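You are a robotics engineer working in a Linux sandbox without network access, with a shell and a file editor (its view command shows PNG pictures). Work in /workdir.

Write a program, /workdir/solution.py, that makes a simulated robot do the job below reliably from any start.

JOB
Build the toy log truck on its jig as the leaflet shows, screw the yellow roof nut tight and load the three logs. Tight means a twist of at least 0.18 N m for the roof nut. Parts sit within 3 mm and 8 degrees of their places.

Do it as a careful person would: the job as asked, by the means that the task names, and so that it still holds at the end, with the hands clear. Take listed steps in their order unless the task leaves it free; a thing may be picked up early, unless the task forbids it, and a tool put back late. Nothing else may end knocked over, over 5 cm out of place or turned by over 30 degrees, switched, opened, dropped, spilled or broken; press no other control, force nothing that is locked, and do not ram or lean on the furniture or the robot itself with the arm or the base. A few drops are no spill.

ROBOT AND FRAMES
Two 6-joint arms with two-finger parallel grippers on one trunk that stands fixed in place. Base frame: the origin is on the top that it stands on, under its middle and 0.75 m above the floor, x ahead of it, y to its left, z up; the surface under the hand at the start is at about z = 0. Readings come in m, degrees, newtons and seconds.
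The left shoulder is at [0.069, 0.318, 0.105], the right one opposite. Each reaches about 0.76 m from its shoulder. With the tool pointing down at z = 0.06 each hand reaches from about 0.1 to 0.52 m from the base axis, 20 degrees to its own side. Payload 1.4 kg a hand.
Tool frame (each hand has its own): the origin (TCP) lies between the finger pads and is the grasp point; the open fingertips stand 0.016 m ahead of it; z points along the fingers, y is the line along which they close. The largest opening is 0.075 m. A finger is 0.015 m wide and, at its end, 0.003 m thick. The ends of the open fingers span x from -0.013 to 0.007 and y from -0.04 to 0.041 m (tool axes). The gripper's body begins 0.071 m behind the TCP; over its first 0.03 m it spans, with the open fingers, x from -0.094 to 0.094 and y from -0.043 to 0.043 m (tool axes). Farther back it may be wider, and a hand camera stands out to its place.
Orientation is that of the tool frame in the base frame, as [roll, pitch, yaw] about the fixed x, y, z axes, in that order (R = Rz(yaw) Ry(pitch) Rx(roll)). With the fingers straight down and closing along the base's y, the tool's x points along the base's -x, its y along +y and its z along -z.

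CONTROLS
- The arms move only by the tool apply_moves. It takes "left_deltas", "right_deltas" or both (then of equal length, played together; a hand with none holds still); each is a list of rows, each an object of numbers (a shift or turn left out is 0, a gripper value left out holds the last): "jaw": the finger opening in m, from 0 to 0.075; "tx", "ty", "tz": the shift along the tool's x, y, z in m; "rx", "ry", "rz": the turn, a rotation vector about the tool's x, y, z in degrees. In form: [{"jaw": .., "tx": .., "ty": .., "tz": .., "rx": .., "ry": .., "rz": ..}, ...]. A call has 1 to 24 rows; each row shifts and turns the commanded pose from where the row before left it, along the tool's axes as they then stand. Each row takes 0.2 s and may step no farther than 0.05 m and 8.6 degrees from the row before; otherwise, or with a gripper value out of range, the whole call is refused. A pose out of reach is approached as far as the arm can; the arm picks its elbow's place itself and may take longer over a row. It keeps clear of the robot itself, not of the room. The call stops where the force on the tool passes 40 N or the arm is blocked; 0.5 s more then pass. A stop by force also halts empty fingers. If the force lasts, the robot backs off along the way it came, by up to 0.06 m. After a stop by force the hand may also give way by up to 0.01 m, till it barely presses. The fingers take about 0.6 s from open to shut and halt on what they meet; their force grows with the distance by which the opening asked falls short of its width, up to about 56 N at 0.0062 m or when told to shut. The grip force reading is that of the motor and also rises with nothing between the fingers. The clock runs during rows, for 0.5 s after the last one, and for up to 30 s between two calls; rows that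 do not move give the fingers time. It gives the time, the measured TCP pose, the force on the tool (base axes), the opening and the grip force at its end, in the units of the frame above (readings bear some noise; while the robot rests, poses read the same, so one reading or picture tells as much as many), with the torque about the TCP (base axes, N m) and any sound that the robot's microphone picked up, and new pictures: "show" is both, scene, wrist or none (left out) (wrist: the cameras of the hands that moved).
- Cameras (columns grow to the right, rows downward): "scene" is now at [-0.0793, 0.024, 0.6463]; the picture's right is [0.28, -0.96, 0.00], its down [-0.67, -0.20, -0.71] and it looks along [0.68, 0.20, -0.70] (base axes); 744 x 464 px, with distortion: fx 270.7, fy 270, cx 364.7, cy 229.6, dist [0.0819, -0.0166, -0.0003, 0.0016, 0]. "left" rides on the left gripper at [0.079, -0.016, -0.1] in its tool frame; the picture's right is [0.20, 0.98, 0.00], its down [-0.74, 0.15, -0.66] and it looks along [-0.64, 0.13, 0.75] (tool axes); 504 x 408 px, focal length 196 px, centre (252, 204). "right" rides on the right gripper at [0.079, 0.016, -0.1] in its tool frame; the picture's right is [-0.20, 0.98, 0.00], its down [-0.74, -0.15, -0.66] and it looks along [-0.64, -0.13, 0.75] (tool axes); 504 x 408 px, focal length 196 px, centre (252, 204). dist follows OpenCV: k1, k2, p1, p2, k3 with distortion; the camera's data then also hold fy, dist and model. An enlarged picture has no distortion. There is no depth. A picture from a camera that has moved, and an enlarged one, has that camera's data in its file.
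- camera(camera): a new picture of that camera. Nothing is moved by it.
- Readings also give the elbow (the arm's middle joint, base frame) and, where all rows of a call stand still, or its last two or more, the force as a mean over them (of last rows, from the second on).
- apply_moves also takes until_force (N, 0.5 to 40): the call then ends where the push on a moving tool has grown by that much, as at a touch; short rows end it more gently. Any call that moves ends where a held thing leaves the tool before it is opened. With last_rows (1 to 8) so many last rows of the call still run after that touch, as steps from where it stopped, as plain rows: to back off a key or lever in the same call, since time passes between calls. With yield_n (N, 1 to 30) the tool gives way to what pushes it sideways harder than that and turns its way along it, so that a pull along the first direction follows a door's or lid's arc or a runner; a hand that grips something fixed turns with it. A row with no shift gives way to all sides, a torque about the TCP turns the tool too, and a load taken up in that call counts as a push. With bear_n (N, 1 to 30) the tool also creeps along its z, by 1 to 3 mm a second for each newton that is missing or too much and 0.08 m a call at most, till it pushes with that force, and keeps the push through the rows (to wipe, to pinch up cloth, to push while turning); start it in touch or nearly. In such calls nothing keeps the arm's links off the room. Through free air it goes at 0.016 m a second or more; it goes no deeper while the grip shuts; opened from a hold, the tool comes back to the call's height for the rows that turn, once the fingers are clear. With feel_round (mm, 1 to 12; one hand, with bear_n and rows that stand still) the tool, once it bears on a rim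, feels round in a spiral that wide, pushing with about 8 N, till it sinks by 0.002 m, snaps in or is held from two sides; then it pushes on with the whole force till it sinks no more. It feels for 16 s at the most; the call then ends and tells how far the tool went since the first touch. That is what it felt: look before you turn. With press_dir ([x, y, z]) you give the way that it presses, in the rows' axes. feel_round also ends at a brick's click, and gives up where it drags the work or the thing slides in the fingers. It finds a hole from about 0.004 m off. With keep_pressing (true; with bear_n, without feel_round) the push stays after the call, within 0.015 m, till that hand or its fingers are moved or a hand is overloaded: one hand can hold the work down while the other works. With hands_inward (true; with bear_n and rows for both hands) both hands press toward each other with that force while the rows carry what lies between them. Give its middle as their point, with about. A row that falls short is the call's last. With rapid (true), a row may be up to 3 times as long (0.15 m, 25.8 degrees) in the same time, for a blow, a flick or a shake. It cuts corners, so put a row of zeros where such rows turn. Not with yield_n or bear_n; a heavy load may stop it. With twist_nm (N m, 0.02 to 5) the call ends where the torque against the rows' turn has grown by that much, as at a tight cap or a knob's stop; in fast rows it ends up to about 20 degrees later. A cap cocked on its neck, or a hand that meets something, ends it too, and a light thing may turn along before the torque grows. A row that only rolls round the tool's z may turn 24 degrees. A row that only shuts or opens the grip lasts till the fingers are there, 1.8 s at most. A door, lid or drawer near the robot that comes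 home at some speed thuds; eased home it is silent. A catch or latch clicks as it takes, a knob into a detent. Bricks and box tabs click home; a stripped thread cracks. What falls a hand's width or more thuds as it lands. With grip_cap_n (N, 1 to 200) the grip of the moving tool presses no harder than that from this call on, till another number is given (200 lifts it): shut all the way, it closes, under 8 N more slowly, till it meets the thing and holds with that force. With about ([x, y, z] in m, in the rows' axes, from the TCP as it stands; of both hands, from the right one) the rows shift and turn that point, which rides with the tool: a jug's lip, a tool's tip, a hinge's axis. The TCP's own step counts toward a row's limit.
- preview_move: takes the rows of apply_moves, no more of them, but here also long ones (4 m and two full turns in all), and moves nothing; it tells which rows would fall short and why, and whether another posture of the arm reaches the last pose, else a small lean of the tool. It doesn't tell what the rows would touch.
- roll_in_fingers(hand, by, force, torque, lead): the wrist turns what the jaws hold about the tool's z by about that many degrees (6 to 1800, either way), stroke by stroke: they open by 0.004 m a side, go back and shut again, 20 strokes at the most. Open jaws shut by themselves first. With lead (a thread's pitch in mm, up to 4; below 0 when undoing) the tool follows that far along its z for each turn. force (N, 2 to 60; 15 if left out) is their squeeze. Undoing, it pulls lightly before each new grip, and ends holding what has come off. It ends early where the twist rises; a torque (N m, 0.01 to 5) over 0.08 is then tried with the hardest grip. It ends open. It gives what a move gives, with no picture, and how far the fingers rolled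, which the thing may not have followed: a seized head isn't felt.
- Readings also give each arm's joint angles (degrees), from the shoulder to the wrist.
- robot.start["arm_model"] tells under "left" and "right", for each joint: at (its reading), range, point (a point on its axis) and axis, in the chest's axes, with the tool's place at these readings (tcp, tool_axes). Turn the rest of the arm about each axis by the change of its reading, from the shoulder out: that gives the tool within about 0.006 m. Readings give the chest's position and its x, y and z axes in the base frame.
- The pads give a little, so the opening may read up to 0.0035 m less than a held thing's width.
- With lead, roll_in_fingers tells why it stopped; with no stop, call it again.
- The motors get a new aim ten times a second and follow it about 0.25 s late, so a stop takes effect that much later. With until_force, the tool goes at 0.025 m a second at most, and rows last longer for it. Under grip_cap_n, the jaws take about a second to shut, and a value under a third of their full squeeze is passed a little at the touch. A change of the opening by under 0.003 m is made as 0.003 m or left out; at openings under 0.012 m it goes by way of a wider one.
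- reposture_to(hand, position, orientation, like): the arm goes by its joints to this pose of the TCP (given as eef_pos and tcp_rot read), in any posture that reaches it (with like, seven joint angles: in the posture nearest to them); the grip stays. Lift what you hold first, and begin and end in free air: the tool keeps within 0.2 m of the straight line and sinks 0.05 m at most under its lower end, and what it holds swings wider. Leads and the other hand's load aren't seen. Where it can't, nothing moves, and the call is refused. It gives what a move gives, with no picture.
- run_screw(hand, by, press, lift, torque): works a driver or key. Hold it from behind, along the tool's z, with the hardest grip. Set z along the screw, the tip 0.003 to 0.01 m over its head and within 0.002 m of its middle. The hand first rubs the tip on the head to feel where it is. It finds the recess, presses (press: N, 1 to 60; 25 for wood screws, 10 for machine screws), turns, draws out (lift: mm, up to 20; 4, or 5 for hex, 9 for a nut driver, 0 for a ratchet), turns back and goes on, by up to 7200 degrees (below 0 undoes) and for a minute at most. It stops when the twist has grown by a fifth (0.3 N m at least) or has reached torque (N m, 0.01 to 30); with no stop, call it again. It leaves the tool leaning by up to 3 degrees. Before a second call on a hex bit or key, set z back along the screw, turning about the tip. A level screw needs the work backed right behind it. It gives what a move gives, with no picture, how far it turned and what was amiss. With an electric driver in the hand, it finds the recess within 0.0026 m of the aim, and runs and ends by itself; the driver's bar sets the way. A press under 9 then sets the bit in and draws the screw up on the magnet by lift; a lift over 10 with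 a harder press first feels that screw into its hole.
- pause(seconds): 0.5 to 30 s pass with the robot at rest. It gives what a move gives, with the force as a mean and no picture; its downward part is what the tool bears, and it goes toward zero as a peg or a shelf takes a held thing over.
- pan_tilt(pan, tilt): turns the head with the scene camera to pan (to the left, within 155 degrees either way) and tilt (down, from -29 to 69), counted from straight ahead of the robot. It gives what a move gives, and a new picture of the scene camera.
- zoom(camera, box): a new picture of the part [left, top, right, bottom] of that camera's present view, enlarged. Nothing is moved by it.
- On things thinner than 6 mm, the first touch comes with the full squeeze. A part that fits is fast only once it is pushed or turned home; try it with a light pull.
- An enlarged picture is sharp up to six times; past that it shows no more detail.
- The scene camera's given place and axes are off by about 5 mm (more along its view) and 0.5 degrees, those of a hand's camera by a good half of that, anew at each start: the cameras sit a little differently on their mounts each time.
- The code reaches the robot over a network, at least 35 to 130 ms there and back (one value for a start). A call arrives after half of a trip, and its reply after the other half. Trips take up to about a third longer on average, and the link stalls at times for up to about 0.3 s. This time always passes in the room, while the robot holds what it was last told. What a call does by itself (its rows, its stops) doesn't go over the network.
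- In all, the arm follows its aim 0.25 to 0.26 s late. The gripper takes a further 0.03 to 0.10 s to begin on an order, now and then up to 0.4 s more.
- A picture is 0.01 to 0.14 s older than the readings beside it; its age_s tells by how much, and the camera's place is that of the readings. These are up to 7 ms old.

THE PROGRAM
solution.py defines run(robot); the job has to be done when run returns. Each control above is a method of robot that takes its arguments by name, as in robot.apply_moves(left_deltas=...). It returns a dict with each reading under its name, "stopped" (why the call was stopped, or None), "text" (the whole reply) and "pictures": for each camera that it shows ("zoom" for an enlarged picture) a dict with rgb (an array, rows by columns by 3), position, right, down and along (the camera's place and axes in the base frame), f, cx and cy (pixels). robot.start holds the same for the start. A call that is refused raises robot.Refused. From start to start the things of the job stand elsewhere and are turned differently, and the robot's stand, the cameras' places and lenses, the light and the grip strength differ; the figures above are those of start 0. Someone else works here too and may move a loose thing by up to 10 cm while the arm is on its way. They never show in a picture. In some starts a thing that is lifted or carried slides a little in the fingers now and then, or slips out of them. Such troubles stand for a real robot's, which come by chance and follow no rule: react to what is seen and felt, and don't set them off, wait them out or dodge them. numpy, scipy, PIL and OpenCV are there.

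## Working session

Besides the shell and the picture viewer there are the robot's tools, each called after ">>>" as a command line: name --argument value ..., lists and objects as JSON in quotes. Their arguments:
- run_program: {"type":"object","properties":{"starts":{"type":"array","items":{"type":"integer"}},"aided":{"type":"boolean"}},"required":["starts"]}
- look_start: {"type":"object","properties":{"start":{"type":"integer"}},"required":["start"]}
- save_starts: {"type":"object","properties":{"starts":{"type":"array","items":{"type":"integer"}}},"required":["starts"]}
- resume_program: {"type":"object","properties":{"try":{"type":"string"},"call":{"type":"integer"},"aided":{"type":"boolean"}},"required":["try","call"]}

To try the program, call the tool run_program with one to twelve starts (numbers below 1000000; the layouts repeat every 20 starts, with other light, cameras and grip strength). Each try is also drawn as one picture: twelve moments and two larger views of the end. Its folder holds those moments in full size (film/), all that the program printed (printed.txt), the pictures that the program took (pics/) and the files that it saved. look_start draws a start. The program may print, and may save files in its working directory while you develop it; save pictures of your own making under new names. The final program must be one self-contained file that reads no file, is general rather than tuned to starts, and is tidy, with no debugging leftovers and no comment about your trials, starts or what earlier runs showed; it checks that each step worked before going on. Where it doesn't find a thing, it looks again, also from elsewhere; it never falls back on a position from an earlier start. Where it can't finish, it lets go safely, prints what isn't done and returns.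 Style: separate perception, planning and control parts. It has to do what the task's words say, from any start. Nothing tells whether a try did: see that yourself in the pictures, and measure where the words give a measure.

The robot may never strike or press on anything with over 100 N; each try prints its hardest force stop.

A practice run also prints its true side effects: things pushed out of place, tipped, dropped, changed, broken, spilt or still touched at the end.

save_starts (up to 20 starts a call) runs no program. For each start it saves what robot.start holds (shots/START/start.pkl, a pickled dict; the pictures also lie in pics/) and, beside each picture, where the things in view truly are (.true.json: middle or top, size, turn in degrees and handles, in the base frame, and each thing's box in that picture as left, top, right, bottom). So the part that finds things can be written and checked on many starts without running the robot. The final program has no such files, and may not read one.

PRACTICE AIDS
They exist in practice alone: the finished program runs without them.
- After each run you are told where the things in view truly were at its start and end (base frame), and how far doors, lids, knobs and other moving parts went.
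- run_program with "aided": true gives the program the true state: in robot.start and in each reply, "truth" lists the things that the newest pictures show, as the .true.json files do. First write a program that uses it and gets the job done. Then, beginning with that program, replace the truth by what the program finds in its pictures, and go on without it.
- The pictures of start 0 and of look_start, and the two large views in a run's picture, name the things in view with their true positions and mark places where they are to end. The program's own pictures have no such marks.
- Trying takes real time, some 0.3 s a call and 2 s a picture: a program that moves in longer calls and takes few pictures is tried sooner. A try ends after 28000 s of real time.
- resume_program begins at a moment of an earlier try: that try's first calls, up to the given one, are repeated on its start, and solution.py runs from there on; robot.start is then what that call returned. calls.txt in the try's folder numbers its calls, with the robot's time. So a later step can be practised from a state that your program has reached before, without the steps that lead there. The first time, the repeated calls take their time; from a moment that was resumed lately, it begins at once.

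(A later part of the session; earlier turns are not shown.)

```bash
cd /workdir; cat src/j_arm.py src/f_kinematics.py src/g_belief.py
```

```text
# ======================================================================================================
# Control: the working arm
# ======================================================================================================

class Arm:
    """Brings the true hand to poses. `aim` is the commanded pose, which the soft joints trail by droop and friction."""
    FRICTION = 0.17 * DEG

    def __init__(self, robot, bench):
        self.robot, self.bench, self.hand, self.kinematics = robot, bench, bench.hand, bench.kinematics
        self.reply, self.aim, self.droop = robot.start, tool_reading(robot.start), np.zeros(6)

    def _note(self, reply):
        self.reply, self.bench.opening = reply, reply["left_width"]
        self.bench.belief.move_hand(self.hand, tool_reading(reply))

    def _rows(self, aims, smooth):
        """Rows that pass through the aims; if `smooth`, those that one row can span are skipped."""
        def span(aim):
            length, angle = distance(aim, last)
            return max(length / 0.035, angle / (8.4 * DEG))

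        rows, last = [], self.aim
        for aim, following in zip(aims, [*aims[1:], None]):
            if smooth and following is not None and span(following) < 1:
                continue
            count = int(span(aim)) + 1
            step = difference(aim, last) / count
            for _ in range(count):
                local = step.reshape(2, 3) @ last[:3, :3]
                rows.append(dict(zip(("tx", "ty", "tz", "rx", "ry", "rz"), np.r_[local[0], local[1] / DEG].tolist())))
                last = nudged(last, step)
        return rows + [{}]

    def _play(self, joint_aims, smooth, **options):
        """Commands the joints through a series of angles. Any stop but one by a twist that was asked for is a mishap."""
        if self.kinematics.margin(joint_aims).min() < -5 * DEG:
            raise Mishap("a pose is out of reach")
        aims = [self.kinematics.forward(joints) for joints in joint_aims]
        rows = self._rows(aims, smooth)
        for first in range(0, len(rows), 24):
            self._note(self.robot.apply_moves(left_deltas=rows[first:first + 24], **options))
            if self.reply["stopped"] or "out of reach" in self.reply["text"]:
                self.aim = tool_reading(self.reply)
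                reason = self.reply["stopped"] or "out of reach"
                if "torque" in reason:
                    return
                if "left the tool" in reason and self.bench.held():
                    self.bench.held().missed = True
                raise Mishap(f"the arm was stopped ({reason})")
        self.aim = aims[-1]

    def follow(self, poses, free=True, smooth=True, **options):
        """Moves through true hand poses in one go, learning the droop if in free air: the step still missing."""
        joints = np.array([self.hand.joints, *(self.hand.joints_for(pose) for pose in poses)])
        aims = joints[1:] + self.droop
        aims[-1] += self.FRICTION * np.tanh((joints[-1] - joints[-2]) / (0.2 * DEG))
        self._play(aims, smooth, **options)
        if free:
            if np.abs(joints[-1] - self.hand.joints).max() > 6 * DEG:
                self.aim = tool_reading(self.reply)
                raise Mishap("the arm did not get where it was sent")
            trust = min(0.25 + np.abs(joints[-1] - joints[0]).max() / (30 * DEG), 0.75)
            self.droop += trust * np.clip(joints[-1] - self.hand.joints, -DEG / 2, DEG / 2)
        return difference(poses[-1], self.hand.pose)

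    def settle(self, pose, tolerance=0.8 * MM, tries=3):
        """Corrects in free air until the hand is at a pose."""
        for _ in range(tries):
            length, angle = distance(pose, self.hand.pose)
            if length < tolerance and angle < 0.5 * DEG:
                break
            self.follow([pose])

    def lower(self, pose, stride, give):
        """Comes straight down onto a pose in strides, till the hand stays back by more than `give`: the lag."""
        drop, lag = self.hand.pose[2, 3] - pose[2, 3], 0.0
        for height in np.linspace(drop, 0, max(int(drop / stride), 0) + 2)[1:]:
            lag = -self.follow([raised(pose, height)], free=False)[2]
            if lag > give:
                return lag + height
        return lag

    def wiggle(self, pose, sway):
        """Gets in line over a pose and comes down onto it while circling and twisting, which eases a part into its hole."""
        poses, start = [], difference(self.hand.pose, pose)
        for share in np.linspace(0, 1, 24)[1:]:
            phase, size = 6 * np.pi * share, sway * min(1, 5 * share ** 2 + share, 6 * (1 - share))
            circling = np.array([np.cos(phase), np.sin(phase), 0, 0, 0, 8 * np.sin(phase * 2 / 3)])
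            left = np.maximum(1 - share / np.array([0.15, 0.15, 0.75, 0.15, 0.15, 0.15]), 0)
            poses.append(nudged(pose, start * left + size * circling))
        self.follow(poses, free=False, smooth=False)

    def ease(self, pose):
        """Stops pressing: commands a pose at the height that the hand has."""
        self.follow([raised(pose, self.hand.pose[2, 3] - pose[2, 3])], free=False)

    def twist(self):
        """The torque with which the hand turns clockwise, seen from above."""
        return self.reply["left_moment"][2]

    def jaw(self, opening):
        if opening == 0 or abs(opening - self.bench.opening) > 2 * MM:
            self._note(self.robot.apply_moves(left_deltas=[{"jaw": float(opening)}]))


# ======================================================================================================
# The arm's model
# ======================================================================================================

LEAST_BEND = 26 * DEG


def angle_about(axis, a, b):
    """The turn about an axis that brings a into line with b; a and b may be stacks of vectors."""
    return np.arctan2(np.sum((a @ skew(axis).T) * b, -1), np.sum(a * b, -1) - (a @ axis) * (b @ axis))


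def spin(axis, angles, vectors):
    """Stacks of vectors turned about an axis by their angles."""
    along = (vectors @ axis)[..., None] * axis
    return along + (vectors - along) * np.cos(angles)[..., None] + vectors @ skew(axis).T * np.sin(angles)[..., None]


class Kinematics:
    """Six joints: a turn about the upright, three parallel pitches, and two wrist axes that meet."""

    def __init__(self, model, chest):
        self.used = [i for i, axis in enumerate(model["axis"]) if any(axis)]
        self.rest = np.array(model["at"])[self.used] * DEG
        self.limits = np.array(model["range"])[self.used] * DEG
        self.points = transform(chest, np.array(model["point"])[self.used])
        self.axes = unit(np.array(model["axis"])[self.used]) @ chest[:3, :3].T
        self.tool = chest @ frame(model["tcp"], Rotation.from_matrix(np.transpose(model["tool_axes"])).as_matrix())
        self.wrist = self.points[5] + self.axes[5] * (self.axes[5] @ (self.points[4] - self.points[5]))
        self.base = self.points[0]
        self.upper, self.lower = np.diff(self.points[1:4], axis=0)
        self.bend = angle_about(self.axes[1], self.upper, self.lower)
        self.limits[2, int(self.bend < 0)] = self.rest[2] - self.bend + np.sign(self.bend) * LEAST_BEND

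    def joint_motion(self, joint, change):
        axes = rotation(self.axes[joint] * change)
        return frame(self.points[joint] - axes @ self.points[joint], axes)

    def links(self, joints):
        """How far each link has moved from where it lies in the model."""
        motions = [self.joint_motion(i, change) for i, change in enumerate(joints - self.rest)]
        return list(itertools.accumulate(motions, np.matmul))

    def forward(self, joints):
        return self.links(joints)[-1] @ self.tool

    def screws(self, joints):
        """A point on each joint's axis, and the axis."""
        links = self.links(joints)
        points = np.array([transform(link, point) for link, point in zip(links, self.points)])
        return points, np.array([link[:3, :3] @ axis for link, axis in zip(links, self.axes)])

    def inverse(self, poses):
        """The joint angles with the elbow up for a pose or a stack of poses; beyond its length the arm is straight."""
        motions = poses @ inverse(self.tool)
        upright, normal, bend, roll = self.axes[[0, 1, 4, 5]]
        wrist = motions[..., :3, :3] @ self.wrist + motions[..., :3, 3] - self.base
        swing = angle_about(upright, self.wrist - self.base, wrist)
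        aimed, sideways = (spin(upright, -swing, motions[..., :3, :3] @ axis) for axis in (roll, bend))
        pitch = angle_about(normal, roll, aimed)
        bent = angle_about(bend, roll, spin(normal, -pitch, aimed))
        rolled = angle_about(roll, bend, spin(bend, -bent, spin(normal, -pitch, sideways)))
        upper, lower = self.upper, self.lower
        span = spin(upright, -swing, wrist) + self.base - self.points[1] - spin(normal, pitch, self.wrist - self.points[3])
        cosine = (np.sum(span ** 2, -1) - upper @ upper - lower @ lower) / (2 * np.sqrt((upper @ upper) * (lower @ lower)))
        elbow = np.sign(self.bend) * np.arccos(np.clip(cosine, -1, 1)) - self.bend
        shoulder = angle_about(normal, upper + spin(normal, elbow, lower), span)
        joints = self.rest + np.stack([swing, shoulder, elbow, pitch - shoulder - elbow, bent, rolled], -1)
        return (joints + np.pi) % (2 * np.pi) - np.pi

    def margin(self, joints):
        """The least angle left to a joint's end."""
        return np.minimum(joints - self.limits[:, 0], self.limits[:, 1] - joints).min(-1)

    @cached_property
    def limbs(self):
        """Rough shapes of the first four links: the foot, the upper arm, the forearm and the wrist."""
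        def limb(start, end, radius):
            axes, length = rotation_between(Z, unit(end - start)), np.linalg.norm(end - start) / MM
            rod = turned([(radius, -radius * 0.7), (radius, length + radius * 0.7)], corners=8)
            return Shape().solid(transform(frame(start / MM, axes), rod), "black")

        foot = self.base * (1, 1, 0)
        return [limb(foot, foot + Z * self.points[1, 2], 50), limb(self.points[1], self.points[2], 45),
                limb(self.points[2], self.points[3], 55), limb(self.points[3], self.wrist, 40)]


def tool_axes(facing, lean=0.0):
    """Fingers down, the camera looking along `facing`, and the fingers leaning that way by `lean`."""
    return rotation(Z * facing) @ rotation(-Y * lean) @ np.diag([-1.0, 1.0, -1.0])


# ======================================================================================================
# Perception: one Kalman filter over the cameras, the arm's errors and the poses of all things
# ======================================================================================================

class Node:
    """An uncertain pose in its parent's frame, or in the base frame if it has no parent."""

    def __init__(self, pose, parent=None):
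        self.pose, self.parent, self.span = pose, parent, None

    def world(self):
        return self.pose if self.parent is None else self.parent.world() @ self.pose

    def twists(self):
        """What each of the node's unknowns does to its pose, as a step about the base's origin."""
        axes = np.eye(3) if self.parent is None else self.parent.world()[:3, :3]
        return carry(-self.world()[:3, 3]) @ block_diag(axes, axes)

    def correct(self, step):
        self.pose = nudged(self.pose, step)


class Thing(Node):
    def __init__(self, kind, pose, parent=None):
        super().__init__(pose, parent)
        self.kind, self.shape, self.missed = kind, kind.shape, False

    def middle(self):
        return transform(self.world(), self.shape.middle)

    def surroundings(self, margin=8 * MM):
        return transform(self.world(), corners(self.shape.middle, np.ptp(self.shape.points, axis=0) / 2 + margin))


class Hand(Node):
    """The true tool pose.

    The arm's stand is somewhat off its place, and each joint is off its reading by a fixed offset, by sag and by
    some wandering play.
    """
    STAND = spread((14, 6, 4), (0.3, 0.8, 0.1))
    OFFSET, SAG = np.array([1.0, 1.0, 1.5, 3.5, 3.0, 3.0]) * DEG, np.full(6, 4 * DEG)
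    PLAY = np.array([0.35, 0.3, 0.3, 0.4, 0.4, 0.4]) * DEG

    def __init__(self, kinematics, reading):
        super().__init__(reading)
        self.kinematics, self.joints = kinematics, kinematics.inverse(reading)
        self.stand, self.errors = Node(np.eye(4)), np.zeros(18)

    def effect(self, joints):
        points, axes = self.kinematics.screws(joints)
        weight = transform(self.kinematics.forward(joints), (-0.03, 0, -0.1))
        return np.hstack([np.eye(6), np.diag(np.sum(axes * np.cross(weight - points, -Z), 1)), np.eye(6)])

    def true_joints(self, joints):
        return joints + self.effect(joints) @ self.errors

    def twists(self):
        points, axes = self.kinematics.screws(self.true_joints(self.joints))
        points, axes = transform(self.stand.pose, points), axes @ self.stand.pose[:3, :3].T
        return np.hstack([self.stand.twists(), np.vstack([np.cross(points, axes).T, axes.T]) @ self.effect(self.joints)])

    def correct(self, step):
        self.stand.correct(step[:6])
        self.errors += step[6:]
        self.pose = self.pose_at(self.joints)

    def pose_at(self, joints):
        """Where the tool truly is when the joints read so."""
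        return self.stand.pose @ self.kinematics.forward(self.true_joints(joints))

    def joints_for(self, poses):
        """What the joints must read for the tool to truly be at a pose, or at a stack of poses."""
        joints = self.kinematics.inverse(inverse(self.stand.pose) @ poses)
        return joints - self.effect(joints if joints.ndim == 1 else self.joints) @ self.errors

    def limbs(self, pose):
        """The (shape, pose) of the arm's limbs, from the foot out, with the tool at a pose."""
        links = self.kinematics.links(self.kinematics.inverse(inverse(self.stand.pose) @ pose))
        return [(shape, self.stand.pose @ link) for shape, link in zip(self.kinematics.limbs, links)]


class Belief:
    def __init__(self):
        self.nodes, self.covariance = [], np.zeros((0, 0))

    def add(self, node, covariance):
        node.span = slice(len(self.covariance), len(self.covariance) + len(covariance))
        self.nodes.append(node)
        self.covariance = block_diag(self.covariance, covariance)
        return node

    def reset(self, node, pose, parent, covariance):
        node.pose, node.parent = pose, parent
        self.covariance[node.span, :] = self.covariance[:, node.span] = 0
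        self.covariance[node.span, node.span] = covariance

    def loosen(self, node, covariance):
        self.covariance[node.span, node.span] += covariance

    def shake(self, hand, angle):
        """Allows for the joints' giving way under a load."""
        play = slice(hand.span.stop - 6, hand.span.stop)
        self.covariance[play, play] += np.eye(6) * angle ** 2

    def move_hand(self, hand, reading):
        """Takes a new reading; the farther the joints went, the less of their play is still known."""
        joints = hand.kinematics.inverse(reading)
        moved = np.abs(joints - hand.joints)
        kept = np.exp(-moved / (6 * DEG) - moved.sum() / (60 * DEG) - 0.005)
        play = slice(hand.span.stop - 6, hand.span.stop)
        self.covariance[play, :] *= kept[:, None]
        self.covariance[:, play] *= kept
        self.covariance[play, play] += np.diag(hand.PLAY ** 2 * (1 - kept ** 2))
        hand.joints = joints
        hand.correct(np.r_[np.zeros(18), (kept - 1) * hand.errors[12:]])

    def rates(self, node, viewer):
        """How the unknowns move a node as it is seen from another."""
        rates = np.zeros((6, len(self.covariance)))
        for sign, link in ((1, node), (-1, viewer)):
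            while link is not None:
                rates[:, link.span] += sign * link.twists()
                link = link.parent
        return carry(node.world()[:3, 3]) @ rates

    def expect(self, node, viewer):
        rates = self.rates(node, viewer)
        return Fit(node.world(), rates @ self.covariance @ rates.T + spread(0.01, 0.01))

    def absorb(self, node, viewer, fit):
        """Takes in a fit that was made with expect(node, viewer) as its prior."""
        rates, prior = self.rates(node, viewer), self.expect(node, viewer)
        gain = self.covariance @ rates.T @ np.linalg.inv(prior.spread)
        viewpoint = viewer.world()
        for _ in range(2):
            step = gain @ difference(fit.pose, viewpoint @ inverse(viewer.world()) @ node.world())
            for other in self.nodes:
                other.correct(step[other.span])
        self.covariance -= gain @ (prior.spread - fit.spread) @ gain.T
        self.covariance = (self.covariance + self.covariance.T) / 2


def tool_reading(reply, side="left"):
    return frame(reply[f"{side}_eef_pos"], Rotation.from_euler("xyz", reply[f"{side}_tcp_rot"], degrees=True).as_matrix())


def camera_reading(picture):
    axes = np.column_stack([picture["right"], picture["down"], picture["along"]])
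    return frame(picture["position"], Rotation.from_matrix(axes).as_matrix())


class Bench:
    """All that is known: the working hand, the cameras, and the things found so far.

    The hand camera sees a held thing with the same error each time: `semblance` is where it seems to be.
    """

    def __init__(self, start):
        chest = frame(start["chest position"], np.transpose(start["chest axes"]))
        self.kinematics = Kinematics(start["arm_model"]["left"], chest)
        self.idle_hand = hand_shape(0.075), tool_reading(start, "right")
        self.mount = inverse(tool_reading(start)) @ camera_reading(start["pictures"]["left"])
        self.belief = Belief()
        self.hand = self.belief.add(Hand(self.kinematics, tool_reading(start)),
                                    block_diag(Hand.STAND, np.diag(np.r_[Hand.OFFSET, Hand.SAG, Hand.PLAY] ** 2)))
        self.cameras = {"left": self.belief.add(Node(self.mount, self.hand), spread(3, 0.35)),
                        "scene": self.belief.add(Node(camera_reading(start["pictures"]["scene"])), spread(5, 0.5))}
        self.semblance = self.belief.add(Node(np.eye(4)), spread(0, 0))
        self.opening = start["left_width"]
        self.things, self.shunned, self.chocks = [], [], []

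    def add(self, kind, pose, covariance, parent=None):
        self.things.append(self.belief.add(Thing(kind, pose, parent), covariance))
        return self.things[-1]

    def put_in_hand(self, thing, pose, covariance):
        """Takes a thing to be held at a pose in the tool frame; the covariance is that of a step about the TCP."""
        self.belief.reset(thing, pose, self.hand, carry(pose[:3, 3]) @ covariance @ carry(pose[:3, 3]).T)
        eye = transform(inverse(pose), self.mount[:3, 3])
        self.belief.reset(self.semblance, np.eye(4), thing, model_error(thing.shape.probes, eye, 0.12 * MM, np.zeros(3)))

    def forget(self, thing):
        self.things.remove(thing)

    def all(self, kind):
        return [thing for thing in self.things if thing.kind is kind]

    def one(self, kind):
        return next(iter(self.all(kind)), None)

    def lacks(self, kind):
        return len(self.all(kind)) < kind.count

    def loose(self, kind):
        return [thing for thing in self.all(kind) if thing.parent is None]

    def held(self):
        return next((thing for thing in self.things if thing.parent is self.hand), None)

    def bodies(self, *without):
        return [(thing.shape, thing.world()) for thing in self.things if thing not in without]

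    def obstacles(self, without):
        return self.bodies(without, self.one(MAT)) + [self.idle_hand, (TRUNK, np.eye(4))]

    def ground(self):
        return [(TABLE, np.eye(4))] + [(mat.shape, mat.pose) for mat in self.all(MAT)]

    def own_limbs(self, hand_pose):
        """The working arm's foot and upper arm, with the hand at a pose."""
        return self.hand.limbs(hand_pose)[:2]

    def seat_pose(self, seat):
        return self.one(seat.base).world() @ seat.pose

    def robot_screens(self, camera):
        """The robot's own parts that can come into a camera's view."""
        hand = hand_shape(round(self.opening, 3), camera == "scene"), self.hand.pose
        return [hand, *self.hand.limbs(self.hand.pose)] if camera == "scene" else [hand]

    def level(self, point):
        """The height of the mat or the table under a thing's middle; one at the mat's very edge is on the mat."""
        local = transform(inverse(self.one(MAT).pose), point)
        return MAT_TOP * MM if np.all(np.abs(local[:2]) < np.array(MAT_SIZE) * MM / 2 + 6 * MM) else 0.0
```

```bash
cd /workdir; cat src/d_parts.py; cat tmp/state.py tmp/d11.py tmp/drops.py tmp/hook.py
```

```text
# ======================================================================================================
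# The kit: each part's x points to the truck's front and its z up; round parts lie along their z
# ======================================================================================================

MAT_SIZE, MAT_TOP, JIG_HEIGHT, RACK_TOP = (350.0, 920.0), 11.0, 14.0, 12.0
GROOVES = (-93.0, -33.0, 92.0)
POST_X, POST_TOP, PEG_X, PEG_TOP = 42.0, 109.0, 112.0, 48.0
CHASSIS_TOP, AXLE_HEIGHT = 18.0, 11.0
DECK_X, DECK_TOP, LOAD_X, STAKE_DEPTH = 1.0, 16.0, -63.0, 13.4
STAKE_HOLES = [(x, y) for x in (-21.0, -105.0) for y in (22.8, -22.8)]
HOOD_SOCKET_X, HOOD_HOLE_X, HOOD_TOP = 12.0, -7.8, 28.4
CAB_SHOULDER, BOSS_TOP, ROOF_TOP, STACK_PEG = 52.0, 64.1, 15.0, 12.0
HOLE, UNDERCUT, NUT_LOBES = 4.3, 1.7, 12


def mat_shape():
    x, y = np.outer(MAT_SIZE, (-0.5, 0.5))
    return Shape().solid(block(x, y, (0, MAT_TOP)), "mat", edges=False).marking(rectangle(x, y, MAT_TOP), Z, "mat")


def leaflet_shape():
    sheet = [(x, y, z) for x, z in ((0, 0), (151, 262), (190, 0)) for y in (-210, 210)]
    return Shape().solid(sheet, "white", edges=False).marking([sheet[i] for i in (0, 1, 3, 2)], (-0.87, 0, 0.5), "white")


def rack_shape():
    return Shape().solid(block((-125, 125), (-11, 11), (0, RACK_TOP)), "pine")


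def jig_shape():
    """The blocks round the chassis, in the chassis's frame."""
    shape, heights = Shape(), (-JIG_HEIGHT, 11)
    for way in (-1, 1):
        shape.solid(block((7, 52), (30 * way, 38 * way), heights), "pine")
        shape.solid(block((126 * way, 134 * way), (-21, 21), heights), "pine")
    return shape


def chassis_shape():
    shape, sides = Shape(), (-28, 28)
    ends = [-124] + [x + side * 4.33 for x in GROOVES for side in (-1, 1)] + [124]
    for span in zip(ends[::2], ends[1::2]):
        shape.solid(block(span, sides, (0, CHASSIS_TOP), 2), "brown")
    shape.solid(block((-123, 123), sides, (0, 7)), "brown", edges=False)
    for x in GROOVES:
        shape.marking(rectangle((x - 4.33, x + 4.33), sides, 7), Z, "brown")
    shape.solid(turned([(3.9, CHASSIS_TOP), (3.9, POST_TOP - 1.2), (2.7, POST_TOP)], POST_X), "steel")
    return shape.solid(block((PEG_X - 6, PEG_X + 6), (-6, 6), (CHASSIS_TOP, PEG_TOP), 1.6), "brown")


def deck_shape():
    shape = Shape().solid(block((-129, 129), (-30, 30), (UNDERCUT, DECK_TOP)), "wood")
    shape.marking(square(6.35, DECK_TOP, PEG_X - DECK_X), Z, "wood")
    for x, y in STAKE_HOLES + [(POST_X - DECK_X, 0)]:
        shape.marking(circle(HOLE, DECK_TOP, x, y), Z, "wood")
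    return shape


def hood_shape():
    side = [(-29.1, 23, UNDERCUT), (29.1, 23, UNDERCUT), (29.1, 23, 20.2), (25.6, 23, 24.5), (-29.1, 23, 24.5),
            (-25.2, 19, HOOD_TOP), (22.5, 19, HOOD_TOP)]
    shape = Shape().solid([(x, way * y, z) for x, y, z in side for way in (-1, 1)], "glossy green", crease=60)
    shape.marking(circle(HOLE, HOOD_TOP, HOOD_HOLE_X), Z, "glossy green")
    lamps_and_grille = [circle(3.7, 29.9, y, 14.1, 16) for y in (-16.6, 16.6)] + [rectangle((-11.1, 11.1), (4.9, 19.2), 29.3)]
    for patch in lamps_and_grille:
        shape.marking(np.roll(patch, 1, 1), X, "glossy green")
    return shape


def cab_shape():
    shape = Shape().solid(block((-27, 27), (-27, 27), (2, CAB_SHOULDER)), "glossy green")
    shape.solid(block((-8.9, 8.9), (-8.9, 8.9), (CAB_SHOULDER, BOSS_TOP), 1.7), "wood")
    shape.marking(circle(HOLE, BOSS_TOP), Z, "wood")
    window = [(27.2, y, z) for y, z, _ in rectangle((-19.2, 19.2), (27.9, 46.4), 0)]
    for quarters in range(4):
        shape.marking(quarter_turn(window, quarters), quarter_turn(X, quarters), "glossy green")
    return shape


def roof_shape():
    shape = Shape().solid(block((-28.8, 28.8), (-28.8, 28.8), (UNDERCUT, ROOF_TOP), 1.4), "glossy orange", crease=50)
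    return shape.marking(square(9.35, ROOF_TOP), Z, "glossy orange")


def nut_shape():
    shape = Shape(0.5).solid(turned([(14.5, 0), (14.5, 17.8), (11, 20.4), (5.5, 22)]), "shaded yellow", crease=60)
    return shape.marking(circle(6.3, 0), -Z, "shaded yellow")


def stack_shape():
    shape = Shape().solid(turned([(2.3, 0), (3.9, 2), (3.9, STACK_PEG)]), "glossy black")
    shape.solid(turned([(7, STACK_PEG), (7, 34)]), "glossy black")
    shape.solid(turned([(7, 34), (9.5, 40), (9.5, 44)]), "glossy black")
    shape.keep_edges(~np.isclose(shape.points[shape.pairs, 2], 34 * MM).all(1))
    return shape


def stake_shape():
    return Shape().solid(turned([(2.5, 0), (3.95, 2.3), (3.95, 53.7), (2.5, 56)]), "glossy red")


def log_shape():
    return Shape().solid(turned([(8, -62), (9, -61), (9, 61), (8, 62)]), "log")


def wheels_shape():
    shape = Shape().solid(turned([(3.95, -31.1), (3.95, 31.1)]), "wood")
    for way in (-1, 1):
        tyre = [(20.6, 31.1 * way), (23.9, 34.1 * way), (23.9, 43.1 * way), (20.6, 46.1 * way)]
        shape.solid(turned(tyre, corners=48), "black").marking(circle(13.1, 46.3 * way), way * Z, "black")
    return shape


@dataclass(eq=False)
class Rest:
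    """A way to lie on a level surface; it looks the same again after a turn by `period` degrees.

    Let go while it leans by up to `forgives` degrees, the thing still falls into this rest.
    """
    axes: np.ndarray
    height: float
    period: float = 360
    forgives: float = 0
    rarity: float = 0.0

    def pose(self, x, y, level, yaw):
        return frame((x, y, level + self.height * MM), rotation(Z * yaw) @ self.axes)


@dataclass(eq=False)
class Grip:
    """Where the pads can close: a point in millimetres, the direction of closing, and the width there.

    The fingers may come from any side, unless `along` gives their direction. A thing that can roll
    between the pads is taken `inset` millimetres farther from their edge.
    """
    point: tuple
    closing: np.ndarray
    width: float
    cost: float = 0.0
    along: np.ndarray = None
    inset: float = 0.0


@dataclass(eq=False)
class Kind:
    """A sort of thing. It is spotted by its main paint, which covers the solids `spotted`."""
    name: str
    shape: Shape
    paint: str
    rests: list
    grips: list = field(default_factory=list)
    count: int = 1
    symmetries: list = field(default_factory=lambda: [np.eye(4)])
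    spotted: slice = field(default_factory=lambda: slice(None))

    def __post_init__(self):
        for rest in self.rests[1:]:
            rest.rarity = 0.08

    def twin(self, pose, like):
        """Of the poses in which the thing looks as it does at `pose`, the one turned most like another."""
        twin = max((pose @ symmetry for symmetry in self.symmetries), key=lambda twin: np.sum((twin * like)[:3, :3]))
        if len(self.symmetries) >= ROUND:
            twin[:3, :3] = rotation_between(like[:3, 2], twin[:3, 2]) @ like[:3, :3]
        return twin


def spins(count, flip_height=None):
    """Turns about z, and if asked the same again end over end."""
    turns = [turn(Z, 2 * np.pi * step / count) for step in range(count)]
    if flip_height is not None:
        turns += [spin @ frame((0, 0, 2 * flip_height * MM), FLIPPED) for spin in turns]
    return turns


ROUND = 36
UPRIGHT, FLIPPED = np.eye(3), rotation(X * np.pi)
ON_SIDE = {way: rotation(axis * np.pi / 2) for way, axis in {"+y": -X, "-y": X, "+x": Y, "-x": -Y}.items()}

TABLE = Shape().solid(block((-100, 800), (-600, 1100), (-20, 0)), "wood")
TRUNK = Shape().solid(block((-200, 20), (-60, 60), (0, 600)), "white")
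MAT = Kind("mat", mat_shape(), "mat", [Rest(UPRIGHT, 0, 180)])
LEAFLET = Kind("leaflet", leaflet_shape(), "white", [Rest(UPRIGHT, -MAT_TOP)])
RACK = Kind("stake rack", rack_shape(), "pine", [Rest(UPRIGHT, 0, 180)], symmetries=spins(2))
CHASSIS = Kind("chassis", chassis_shape(), "brown", [Rest(UPRIGHT, JIG_HEIGHT)], spotted=slice(4))
JIG = Kind("jig", jig_shape(), "pine", [])
WHEELS = Kind("wheel set", wheels_shape(), "black", [Rest(ON_SIDE["+x"], 24, 180, 30), Rest(UPRIGHT, 46, 0)],
              [Grip((15, 0, 38.6), Z, 15, along=-X), Grip((0, 0, 38.6), Y, 47.8, 1.5)], 3, spins(ROUND, 0), slice(1, 2))
DECK = Kind("deck", deck_shape(), "wood", [Rest(UPRIGHT, 0)],
            [Grip((x, 0, 9), Y, 60, abs(x) / 20) for x in (0, 5, 10, 16)])
HOOD = Kind("hood", hood_shape(), "green",
            [Rest(UPRIGHT, 0, 360, 30), *(Rest(ON_SIDE[side], 23 if "y" in side else 29) for side in ON_SIDE)],
            [Grip((0, 0, 15), Y, 46), Grip((0, 0, 13), X, 58.2, 0.3)])
CAB = Kind("cab", cab_shape(), "green", [Rest(UPRIGHT, 0, 90, 30), Rest(ON_SIDE["+x"], 27)],
           [Grip((0, 0, 42), Y, 54), Grip((0, 0, 32), Y, 54, 0.2)], 1, spins(4), slice(1))
ROOF = Kind("roof", roof_shape(), "orange", [Rest(UPRIGHT, 0, 90, 30)],
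            [Grip((x, 0, 10.5), Y, 57.6, x / 20) for x in (0, 10, 19)], 1, spins(4))
NUT = Kind("roof nut", nut_shape(), "yellow", [Rest(UPRIGHT, 0, 0, 30), Rest(ON_SIDE["+x"], 14.5)],
           [Grip((0, 0, 10), Y, 29, inset=3)], 1, spins(ROUND))
STACK = Kind("exhaust stack", stack_shape(), "black",
             [Rest(UPRIGHT, 0, 0), Rest(rotation(Y * 83 * DEG), 4, 360, 30), Rest(FLIPPED, 44, 0)],
             [Grip((0, 0, 42), Y, 19), Grip((0, 0, 25), Y, 14)], 1, spins(ROUND))
STAKE = Kind("stake", stake_shape(), "red", [Rest(UPRIGHT, 0, 0), Rest(ON_SIDE["+x"], 4, 180)],
             [Grip((0, 0, 46), Y, 7.9), Grip((0, 0, 36), Y, 7.9, 0.3)], 4, spins(ROUND, 28))
LOG = Kind("log", log_shape(), "log", [Rest(ON_SIDE["+x"], 9, 180)],
           [Grip((0, 0, z), Y, 18, z / 20) for z in (0, 10, 20)], 3, spins(ROUND, 0))


@dataclass(eq=False)
class Seat:
    """A part's place on the truck, as a pose in the frame of the part `base`.

    On its way down the part must be in line at the heights `gates`, and it is let go at the height `drop`.
    Its point `lead` is the one that is held up if it misses.
    """
    name: str
    kind: Kind
    base: Kind
    place: tuple
    gates: tuple
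    axes: np.ndarray = field(default_factory=lambda: UPRIGHT)
    drop: float = 0.0
    lead: tuple = (0, 0, 0)
    screwed: bool = False

    @property
    def pose(self):
        return frame(np.multiply(self.place, MM), self.axes)


def leaflet_steps():
    """The seats in the leaflet's order; the chassis already lies in the jig."""
    deck_top = CHASSIS_TOP + DECK_TOP
    roof_top = deck_top + CAB_SHOULDER + ROOF_TOP
    return [
        *(Seat(f"{which} wheel set", WHEELS, CHASSIS, (x, 0, AXLE_HEIGHT), (11,), ON_SIDE["+y"])
          for which, x in zip(("rear", "middle", "front"), GROOVES)),
        Seat("deck", DECK, CHASSIS, (DECK_X, 0, CHASSIS_TOP), (POST_TOP - CHASSIS_TOP, PEG_TOP - CHASSIS_TOP),
             lead=(PEG_X - DECK_X, 0, 0)),
        Seat("hood", HOOD, CHASSIS, (PEG_X - HOOD_SOCKET_X, 0, deck_top), (PEG_TOP - deck_top,)),
        Seat("cab", CAB, CHASSIS, (POST_X, 0, deck_top), (POST_TOP - deck_top, HOOD_TOP)),
        Seat("roof", ROOF, CAB, (0, 0, CAB_SHOULDER), (BOSS_TOP - CAB_SHOULDER,)),
        Seat("roof nut", NUT, CHASSIS, (POST_X, 0, roof_top), (POST_TOP - roof_top,), screwed=True),
        Seat("exhaust stack", STACK, HOOD, (HOOD_HOLE_X, 0, HOOD_TOP - STACK_PEG), (STACK_PEG,)),
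        *(Seat(f"stake {number}", STAKE, DECK, (x, y, DECK_TOP - STAKE_DEPTH), (STAKE_DEPTH,))
          for number, (x, y) in enumerate(STAKE_HOLES, 1)),
        *(Seat(f"log {number}", LOG, DECK, (LOAD_X, y, DECK_TOP + z), (49 - z,), ON_SIDE["+x"], drop)
          for number, (y, z, drop) in enumerate(((9.2, 9, 2), (-9.2, 9, 14), (0, 24.5, 3)), 1)),
    ]


def finger_points(opening, way, rings):
    """Corners of a finger's cross-sections, each (z, least x, most x, inner y, outer y)."""
    return [(x, way * (y + opening / MM / 2), z) for z, x0, x1, y0, y1 in rings for x in (x0, x1) for y in (y0, y1)]


FINGER = ((13.5, -2.7, 7.8, -0.4, 3.0), (-4.0, -20.5, 7.8, 0.45, 4.6), (-40.0, -50.6, 7.8, 2.2, 18.9))
FINGER_ENVELOPE = ((16, -7, 8, 0, 3.2), (-6, -28, 8, 0.5, 5.6), (-30, -50, 8, 1.6, 16), (-50, -68, 8, 2.5, 25),
                   (-78, -94, 10, 2.5, 25))


def finger_shape(opening):
    """The fingers' outline as the hand camera sees it, in the tool frame."""
    shape = Shape()
    for way, first in itertools.product((-1, 1), range(len(FINGER) - 1)):
        shape.solid(finger_points(opening, way, FINGER[first:first + 2]), "black", crease=180)
    heights = shape.points[shape.pairs, 2]
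    shape.keep_edges((np.ptp(heights, axis=1) > 0) | (heights[:, 0] > 0))
    return shape


@lru_cache(maxsize=None)
def hand_shape(opening, with_camera=True):
    """The room that the whole hand takes, in the tool frame."""
    shape = Shape()
    for way, first in itertools.product((-1, 1), range(len(FINGER_ENVELOPE) - 1)):
        shape.solid(finger_points(opening, way, FINGER_ENVELOPE[first:first + 2]), "black")
    shape.solid(block((-94, 10), (-46, 46), (-92, -65)), "black")
    shape.solid(turned([(32, -92), (32, -200)], -44.5, corners=8), "black")
    if with_camera:
        shape.solid(block((-20, 70), (-21, 0), (-122, -96)), "black")
        shape.solid(block((64, 98), (-30, -2), (-120, -84)), "black")
    return shape
# offline: load a frozen state.  b = state('014_start4', call)
exec(open('/workdir/tmp/lib.py').read())
import os
_cwd=os.getcwd(); os.chdir('/workdir/tmp'); exec(open('/workdir/tmp/hook.py').read()); os.chdir(_cwd)
def say(*a): pass
_st=pickle.load(open('/workdir/shots/0/start.pkl','rb')); START0=base64.b64encode(zlib.compress(pickle.dumps(_st)))
class Fake: start=_st
STEPS=leaflet_steps()
def state(run,call): return thaw(open(glob.glob(f'/workdir/runs/{run}*/state_{call}.bin')[0],'rb').read(),Fake(),STEPS)
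def seat_named(n): return next(s for s in STEPS if s.name.startswith(n))
exec(open('/workdir/tmp/state.py').read())
b=state('031_start11',364); seat=seat_named('roof nut'); nut=b.bench.one(NUT); pl=b.planner
for t in b.bench.things: print(t.kind.name,(t.middle()/MM).round(0),t.world()[:3,2].round(2))
print('stand',mm(difference(b.hand.stand.pose,np.eye(4))),(b.hand.errors/DEG).round(1))
g=grasps_of(NUT)
st=Station(b.bench,nut,g,nut.world()); print('finite',np.isfinite(st.costs).sum(), st.least.min())
h=cheapest_chain(st,[],st); print(h and descr(nut.world()@st.best(h[0][2]).tool))
goal=pl.seat_station(nut,seat,g); print('goal finite',np.isfinite(goal.costs).sum())
h=cheapest_chain(goal,[],goal); print(h and descr(goal.pose@goal.best(h[0][2]).tool))
stops=pl.stops(nut,g); print(len(stops), pl.free_spot(nut))
print(cheapest_chain(st,[stops],goal))
print(np.isfinite(st.costs).sum(),np.isfinite(goal.costs).sum())

# ---- dev: forced drops ----
_install = Builder.install
def install(self, seat): STATE['builder'] = self; return _install(self, seat)
Builder.install = install
_travel = Builder.travel
def travel(self, pose):
    t = self.bench.held()
    if 'rng' not in STATE: STATE['rng'] = np.random.default_rng(int(abs(self.hand.pose[0, 3]) * 1e7)); STATE['dropped'] = {}
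    rng, done = STATE['rng'], STATE['dropped']
    if t is None or t.kind in done or t.kind in globals().get('NO_DROP', ()) or (t.kind.count > 1 and rng.random() < 0.4): return _travel(self, pose)
    done[t.kind] = 1; poses = self.planner.route(pose); n = 0 if rng.random() < 0.4 else int(len(poses) * rng.uniform(0, 0.35))
    if n: self.arm.follow(poses[:n])
    say('FORCED DROP', t.kind.name, (t.middle() / MM).round(0)); print(f"c{STATE.get('n')} DROP {t.kind.name} {(t.middle() / MM).round(0)}")
    self.arm.jaw(min(self.bench.opening + 0.008, 0.075)); self.arm.jaw(0); t.missed = True
    raise Mishap('left the tool (forced)')
Builder.travel = travel


# ---- dev hook -------------------------------------------------------------------------------------
import pickle, time, traceback
np.set_printoptions(precision=2, suppress=True, linewidth=220)
VIEWS = []; MOVES = []; T0 = time.time(); STATE = {}
OUT = open('log.txt', 'w')
def say(*a): print(f"[{STATE.get('t', 0):6.1f} c{STATE.get('n', 0)}]", *a, file=OUT, flush=True)
def mm(step): return np.r_[step[:3] / MM, step[3:] / DEG].round(1).tolist()
def snap(bench): return dict(things=[(t.kind.name, t.world().copy(), t.parent is bench.hand) for t in bench.things], hand=bench.hand.pose.copy(), opening=bench.opening, joints=bench.hand.joints.copy(), errors=bench.hand.errors.copy(), stand=bench.hand.stand.pose.copy(), mount=bench.cameras['left'].pose.copy(), scene=bench.cameras['scene'].pose.copy())
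_picture = Eyes.picture
def picture(self, camera, points=None):
    v = _picture(self, camera, points); STATE['bench'] = self.bench
    v.log = dict(i=len(VIEWS), camera=camera, jpg=cv2.imencode('.jpg', v.rgb.clip(0, 255).astype('u1')[:, :, ::-1], [1, 96, cv2.IMWRITE_JPEG_SAMPLING_FACTOR, cv2.IMWRITE_JPEG_SAMPLING_FACTOR_444])[1], focal=v.focal, centre=v.centre, before=snap(self.bench), pose0=v.pose, pose=v.pose, after=snap(self.bench), fits=[], tag=STATE.get('tag', ''), call=STATE.get('n', 0))
    VIEWS.append(v.log); return v
Eyes.picture = picture
_sight = Eyes.sight
def sight(self, view, thing):
    prior = self.belief.expect(thing, self.bench.cameras[view.camera])
    f = _sight(self, view, thing)
    view.log['fits'].append((thing.kind.name, f.support, f.count, difference(f.pose, prior.pose), np.sqrt(np.diag(prior.spread)), np.sqrt(np.diag(f.spread))))
    view.log.update(pose=view.pose, after=snap(self.bench)); return f
Eyes.sight = sight
_study = Eyes.study
_better = better_pose
def better_pose(shape, prior, sights):
    p = _better(shape, prior, sights)
    if p is not None: say('JUMP', mm(difference(p @ frame(shape.middle), prior.pose @ frame(shape.middle))))
    return p
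def study(self, view, *a, **k):
    fits = _study(self, view, *a, **k)
    say(f"  v{view.log['i']} {view.camera} f{view.focal:.0f}", '; '.join(f"{n[:5]} {s:.2f}/{c} d{np.linalg.norm(d[:3]) / MM:.1f},{np.linalg.norm(d[3:]) / DEG:.1f}" for n, s, c, d, _, _ in view.log['fits'] if c))
    return fits
Eyes.study = study
_note = Arm._note
def note(self, reply):
    _note(self, reply); STATE['t'] = reply.get('time', 0)
Arm._note = note
_play = Arm._play
def play(self, joint_aims, smooth, **k):
    q0 = self.hand.joints.copy(); a0 = self.kinematics.inverse(self.aim)
    try: _play(self, joint_aims, smooth, **k)
    except Mishap: say('BLOCKED', self.reply['stopped'], self.reply['text'][-300:]); raise
    MOVES.append(dict(q0=q0, a0=a0, aims=np.array(joint_aims), q=self.hand.joints.copy(), force=self.reply['left_force'], moment=self.reply['left_moment'], tag=STATE.get('tag', ''), t=STATE['t']))
Arm._play = play
class Counting:
    def __init__(s, r): s._r = r; s.start = r.start; s.Refused = r.Refused
    def __getattr__(s, n):
        f = getattr(s._r, n)
        def call(**k):
            STATE['n'] = STATE.get('n', 0) + 1
            r = f(**k)
            if 'truth' in r and r['truth']: STATE['truth'] = r['truth']
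            if 'sound' in r.get('text', '').lower() or 'hear' in r.get('text', '').lower(): say('SOUND', [l for l in r['text'].split('\n') if 'sound' in l.lower() or 'hear' in l.lower()])
            return r
        return call
def guarded(main):
    def run(robot):
        try: main(Counting(robot))
        except BaseException: print(traceback.format_exc().replace('^', '').replace('~', '')[-120:]); say(traceback.format_exc())
        finally:
            pickle.dump(dict(log=VIEWS, moves=MOVES), open('log.pkl', 'wb')); print(f'cpu {time.process_time():.0f}s wall {time.time() - T0:.0f}s calls', STATE.get('n'), 'pics', len(VIEWS))
    return run
def report(bench):
    say('stand', mm(difference(bench.hand.stand.pose, np.eye(4))), 'errors', (bench.hand.errors[:12] / DEG).round(1).tolist())
    for t in bench.things:
        p = t.world(); say('   ', t.kind.name, (transform(p, t.shape.middle) / MM).round(1), f'yaw {heading(p) / DEG:.1f} z-axis', p[:3, 2])
def wrap(cls, name, before=None, after=None):
    f = getattr(cls, name)
    def g(self, *a, **k):
        if before: before(self, *a, **k)
        try: r = f(self, *a, **k)
        except Mishap as m:
            if not hasattr(m, 'said'): m.said = 1; say('MISHAP in', name, m); print(f"c{STATE.get('n')}", end=' ')
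            raise
        if after: after(self, r, *a, **k)
        return r
    setattr(cls, name, g)
def descr(p): return f"({p[0,3]/MM:.0f},{p[1,3]/MM:.0f},{p[2,3]/MM:.0f}) face {np.arctan2(-p[1,0],-p[0,0])/DEG:.0f} lean {np.arccos(-p[2,2])/DEG:.0f}"
import io, base64, zlib
SHARED = {n: v for n, v in list(globals().items()) if isinstance(v, Kind)}; SHARED.update({n + '.shape': v.shape for n, v in list(SHARED.items())})
def freeze(b):
    ids = {id(v): n for n, v in SHARED.items()}; ids[id(b.arm.robot)] = 'robot'; f = io.BytesIO(); p = pickle.Pickler(f); p.persistent_id = lambda o: ids.get(id(o))
    lenses = {c: dict(l, rgb=np.zeros(l['rgb'].shape, 'u1')) for c, l in b.eyes.lenses.items()}
    p.dump(dict(bench=vars(b.bench) | dict(idle_hand=b.bench.idle_hand[1], kinematics=None, hand=None, belief=None, semblance=None, cameras=None, things=None), kin={k: v for k, v in vars(b.bench.kinematics).items() if k != 'limbs'}, cov=b.belief.covariance,
                nodes=[(type(n).__name__, {k: (b.belief.nodes.index(v) if k == 'parent' and v is not None else v.pose if k == 'stand' else v) for k, v in vars(n).items() if k != 'kinematics'}, n in b.bench.things) for n in b.belief.nodes],
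                lenses=lenses, colours=b.eyes.mat_colours, arm={k: v for k, v in vars(b.arm).items() if k in ('aim', 'droop')}, grasp=b.grasp and vars(b.grasp), seated={s.name: b.belief.nodes.index(t) for s, t in b.seated.items()}))
    return zlib.compress(f.getvalue())
def thaw(blob, robot, steps):
    u = pickle.Unpickler(io.BytesIO(zlib.decompress(blob))); u.persistent_load = lambda n: robot if n == 'robot' else SHARED[n]; d = u.load()
    start = pickle.loads(zlib.decompress(base64.b64decode(START0))); real = robot.start; robot.start = start; b = Builder(robot); robot.start = real
    bench = b.bench; vars(bench.kinematics).update(d['kin']); vars(bench.kinematics).pop('limbs', 0); bench.mount = d['bench']['mount']; bench.chocks = d['bench'].get('chocks', []); bench.opening = d['bench']['opening']; bench.idle_hand = (bench.idle_hand[0], d['bench']['idle_hand'])
    nodes = b.belief.nodes; old = d['nodes'][3][0] == 'Thing'
    if old: nodes.pop()
    for i, (cls, v, live) in enumerate(d['nodes']):
        if i >= len(nodes): nodes.append(Thing(v['kind'], v['pose']))
        vars(nodes[i]).update(v)
        if live: bench.things.append(nodes[i])
    bench.hand.stand = Node(bench.hand.stand)
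    for n in nodes: n.parent = None if n.parent is None else nodes[n.parent]
    b.belief.covariance = d['cov']; old and b.belief.add(bench.semblance, spread(0, 0)); b.eyes.lenses = d['lenses']; b.eyes.mat_colours = d['colours']; vars(b.arm).update(d['arm']); b.arm.reply = real; b.grasp = d.get('grasp') and Grasp(**d['grasp'])
    b.seated = {s: nodes[d['seated'][s.name]] for s in steps if s.name in d['seated']}
    return b
def _tag(self, seat): STATE['tag'] = seat.name; open(f"state_{STATE.get('n', 0)}.bin", 'wb').write(freeze(self)); say('=====', seat.name, f'cpu {time.process_time():.0f} wall {time.time() - T0:.0f}')
wrap(Builder, 'install', _tag)
wrap(Builder, 'get_to_know_the_bench', None, lambda s, r: report(s.bench))
wrap(Planner, 'transfer', None, lambda s, r, t, seat, g=None: say('plan', 'HELD' if g else '', descr(t.world() @ r.grasp.tool), '->', descr(r.hand), 'direct' if r.direct else 'STOP', f'w {r.grasp.width / MM:.0f} cost {r.grasp.cost:.1f}'))
wrap(Arm, 'follow', None, lambda s, r, poses, free=True, smooth=True, **k: say('    move' if smooth else '    wiggle', len(poses), descr(s.hand.pose), 'miss', mm(r), 'F', s.reply['left_force'], 'Mz', s.reply['left_moment'][2], '' if free else 'guarded', s.reply['stopped'] or ''))
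wrap(Arm, 'jaw', None, lambda s, r, w: say('    jaw', w, s.bench.opening))
def inhand(s, t): return mm(difference(t.kind.twin(t.pose, inverse(s.grasp.tool)), inverse(s.grasp.tool)))
wrap(Builder, 'take', None, lambda s, r, t, g: say('taken', inhand(s, t)))
wrap(Builder, 'watch_seat', None, lambda s, r, t, seat, h: say('  seat', f'h {h / MM:.1f} lead {s.height_over(t, seat) / MM:.1f}', mm(s.off_seat(t, seat)), 'in hand', inhand(s, t)))
wrap(Builder, 'watch_nut', None, lambda s, r, t: say('  nut', (t.pose[:3, 3] / MM).round(2)))
wrap(Builder, 'pass_gate', lambda s, t, seat, tr, g: say('gate', g))
wrap(Builder, 'sits', None, lambda s, r, t, seat, h=0: say('CHECK', r, seat.name, mm(s.off_seat(t, seat))))
wrap(Builder, 'inspect', lambda s: STATE.update(tag='inspect'), lambda s, r: report(s.bench))
wrap(Builder, 'recover', lambda s, seat, keep_hold: say('RECOVER', keep_hold))
wrap(Eyes, 'examine', None, lambda s, r, c, t: say('examine', c, r, f'yaw {heading(t.world()) / DEG:.0f}'))
wrap(Bench, 'forget', lambda s, t: say('forget', t.kind.name, (t.middle() / MM).round(0), t.missed))
wrap(Bench, 'add', None, lambda s, t, *a, **k: say('found', t.kind.name, (t.middle() / MM).round(0), t.world()[:3, 2]))
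for _n in ('travel', 'find', 'watch_loose', 'watch_held', 'check_hold', 'slide_down', 'put_on_mat', 'screw_down', 'install'): wrap(Builder, _n)
run = guarded(run)
```

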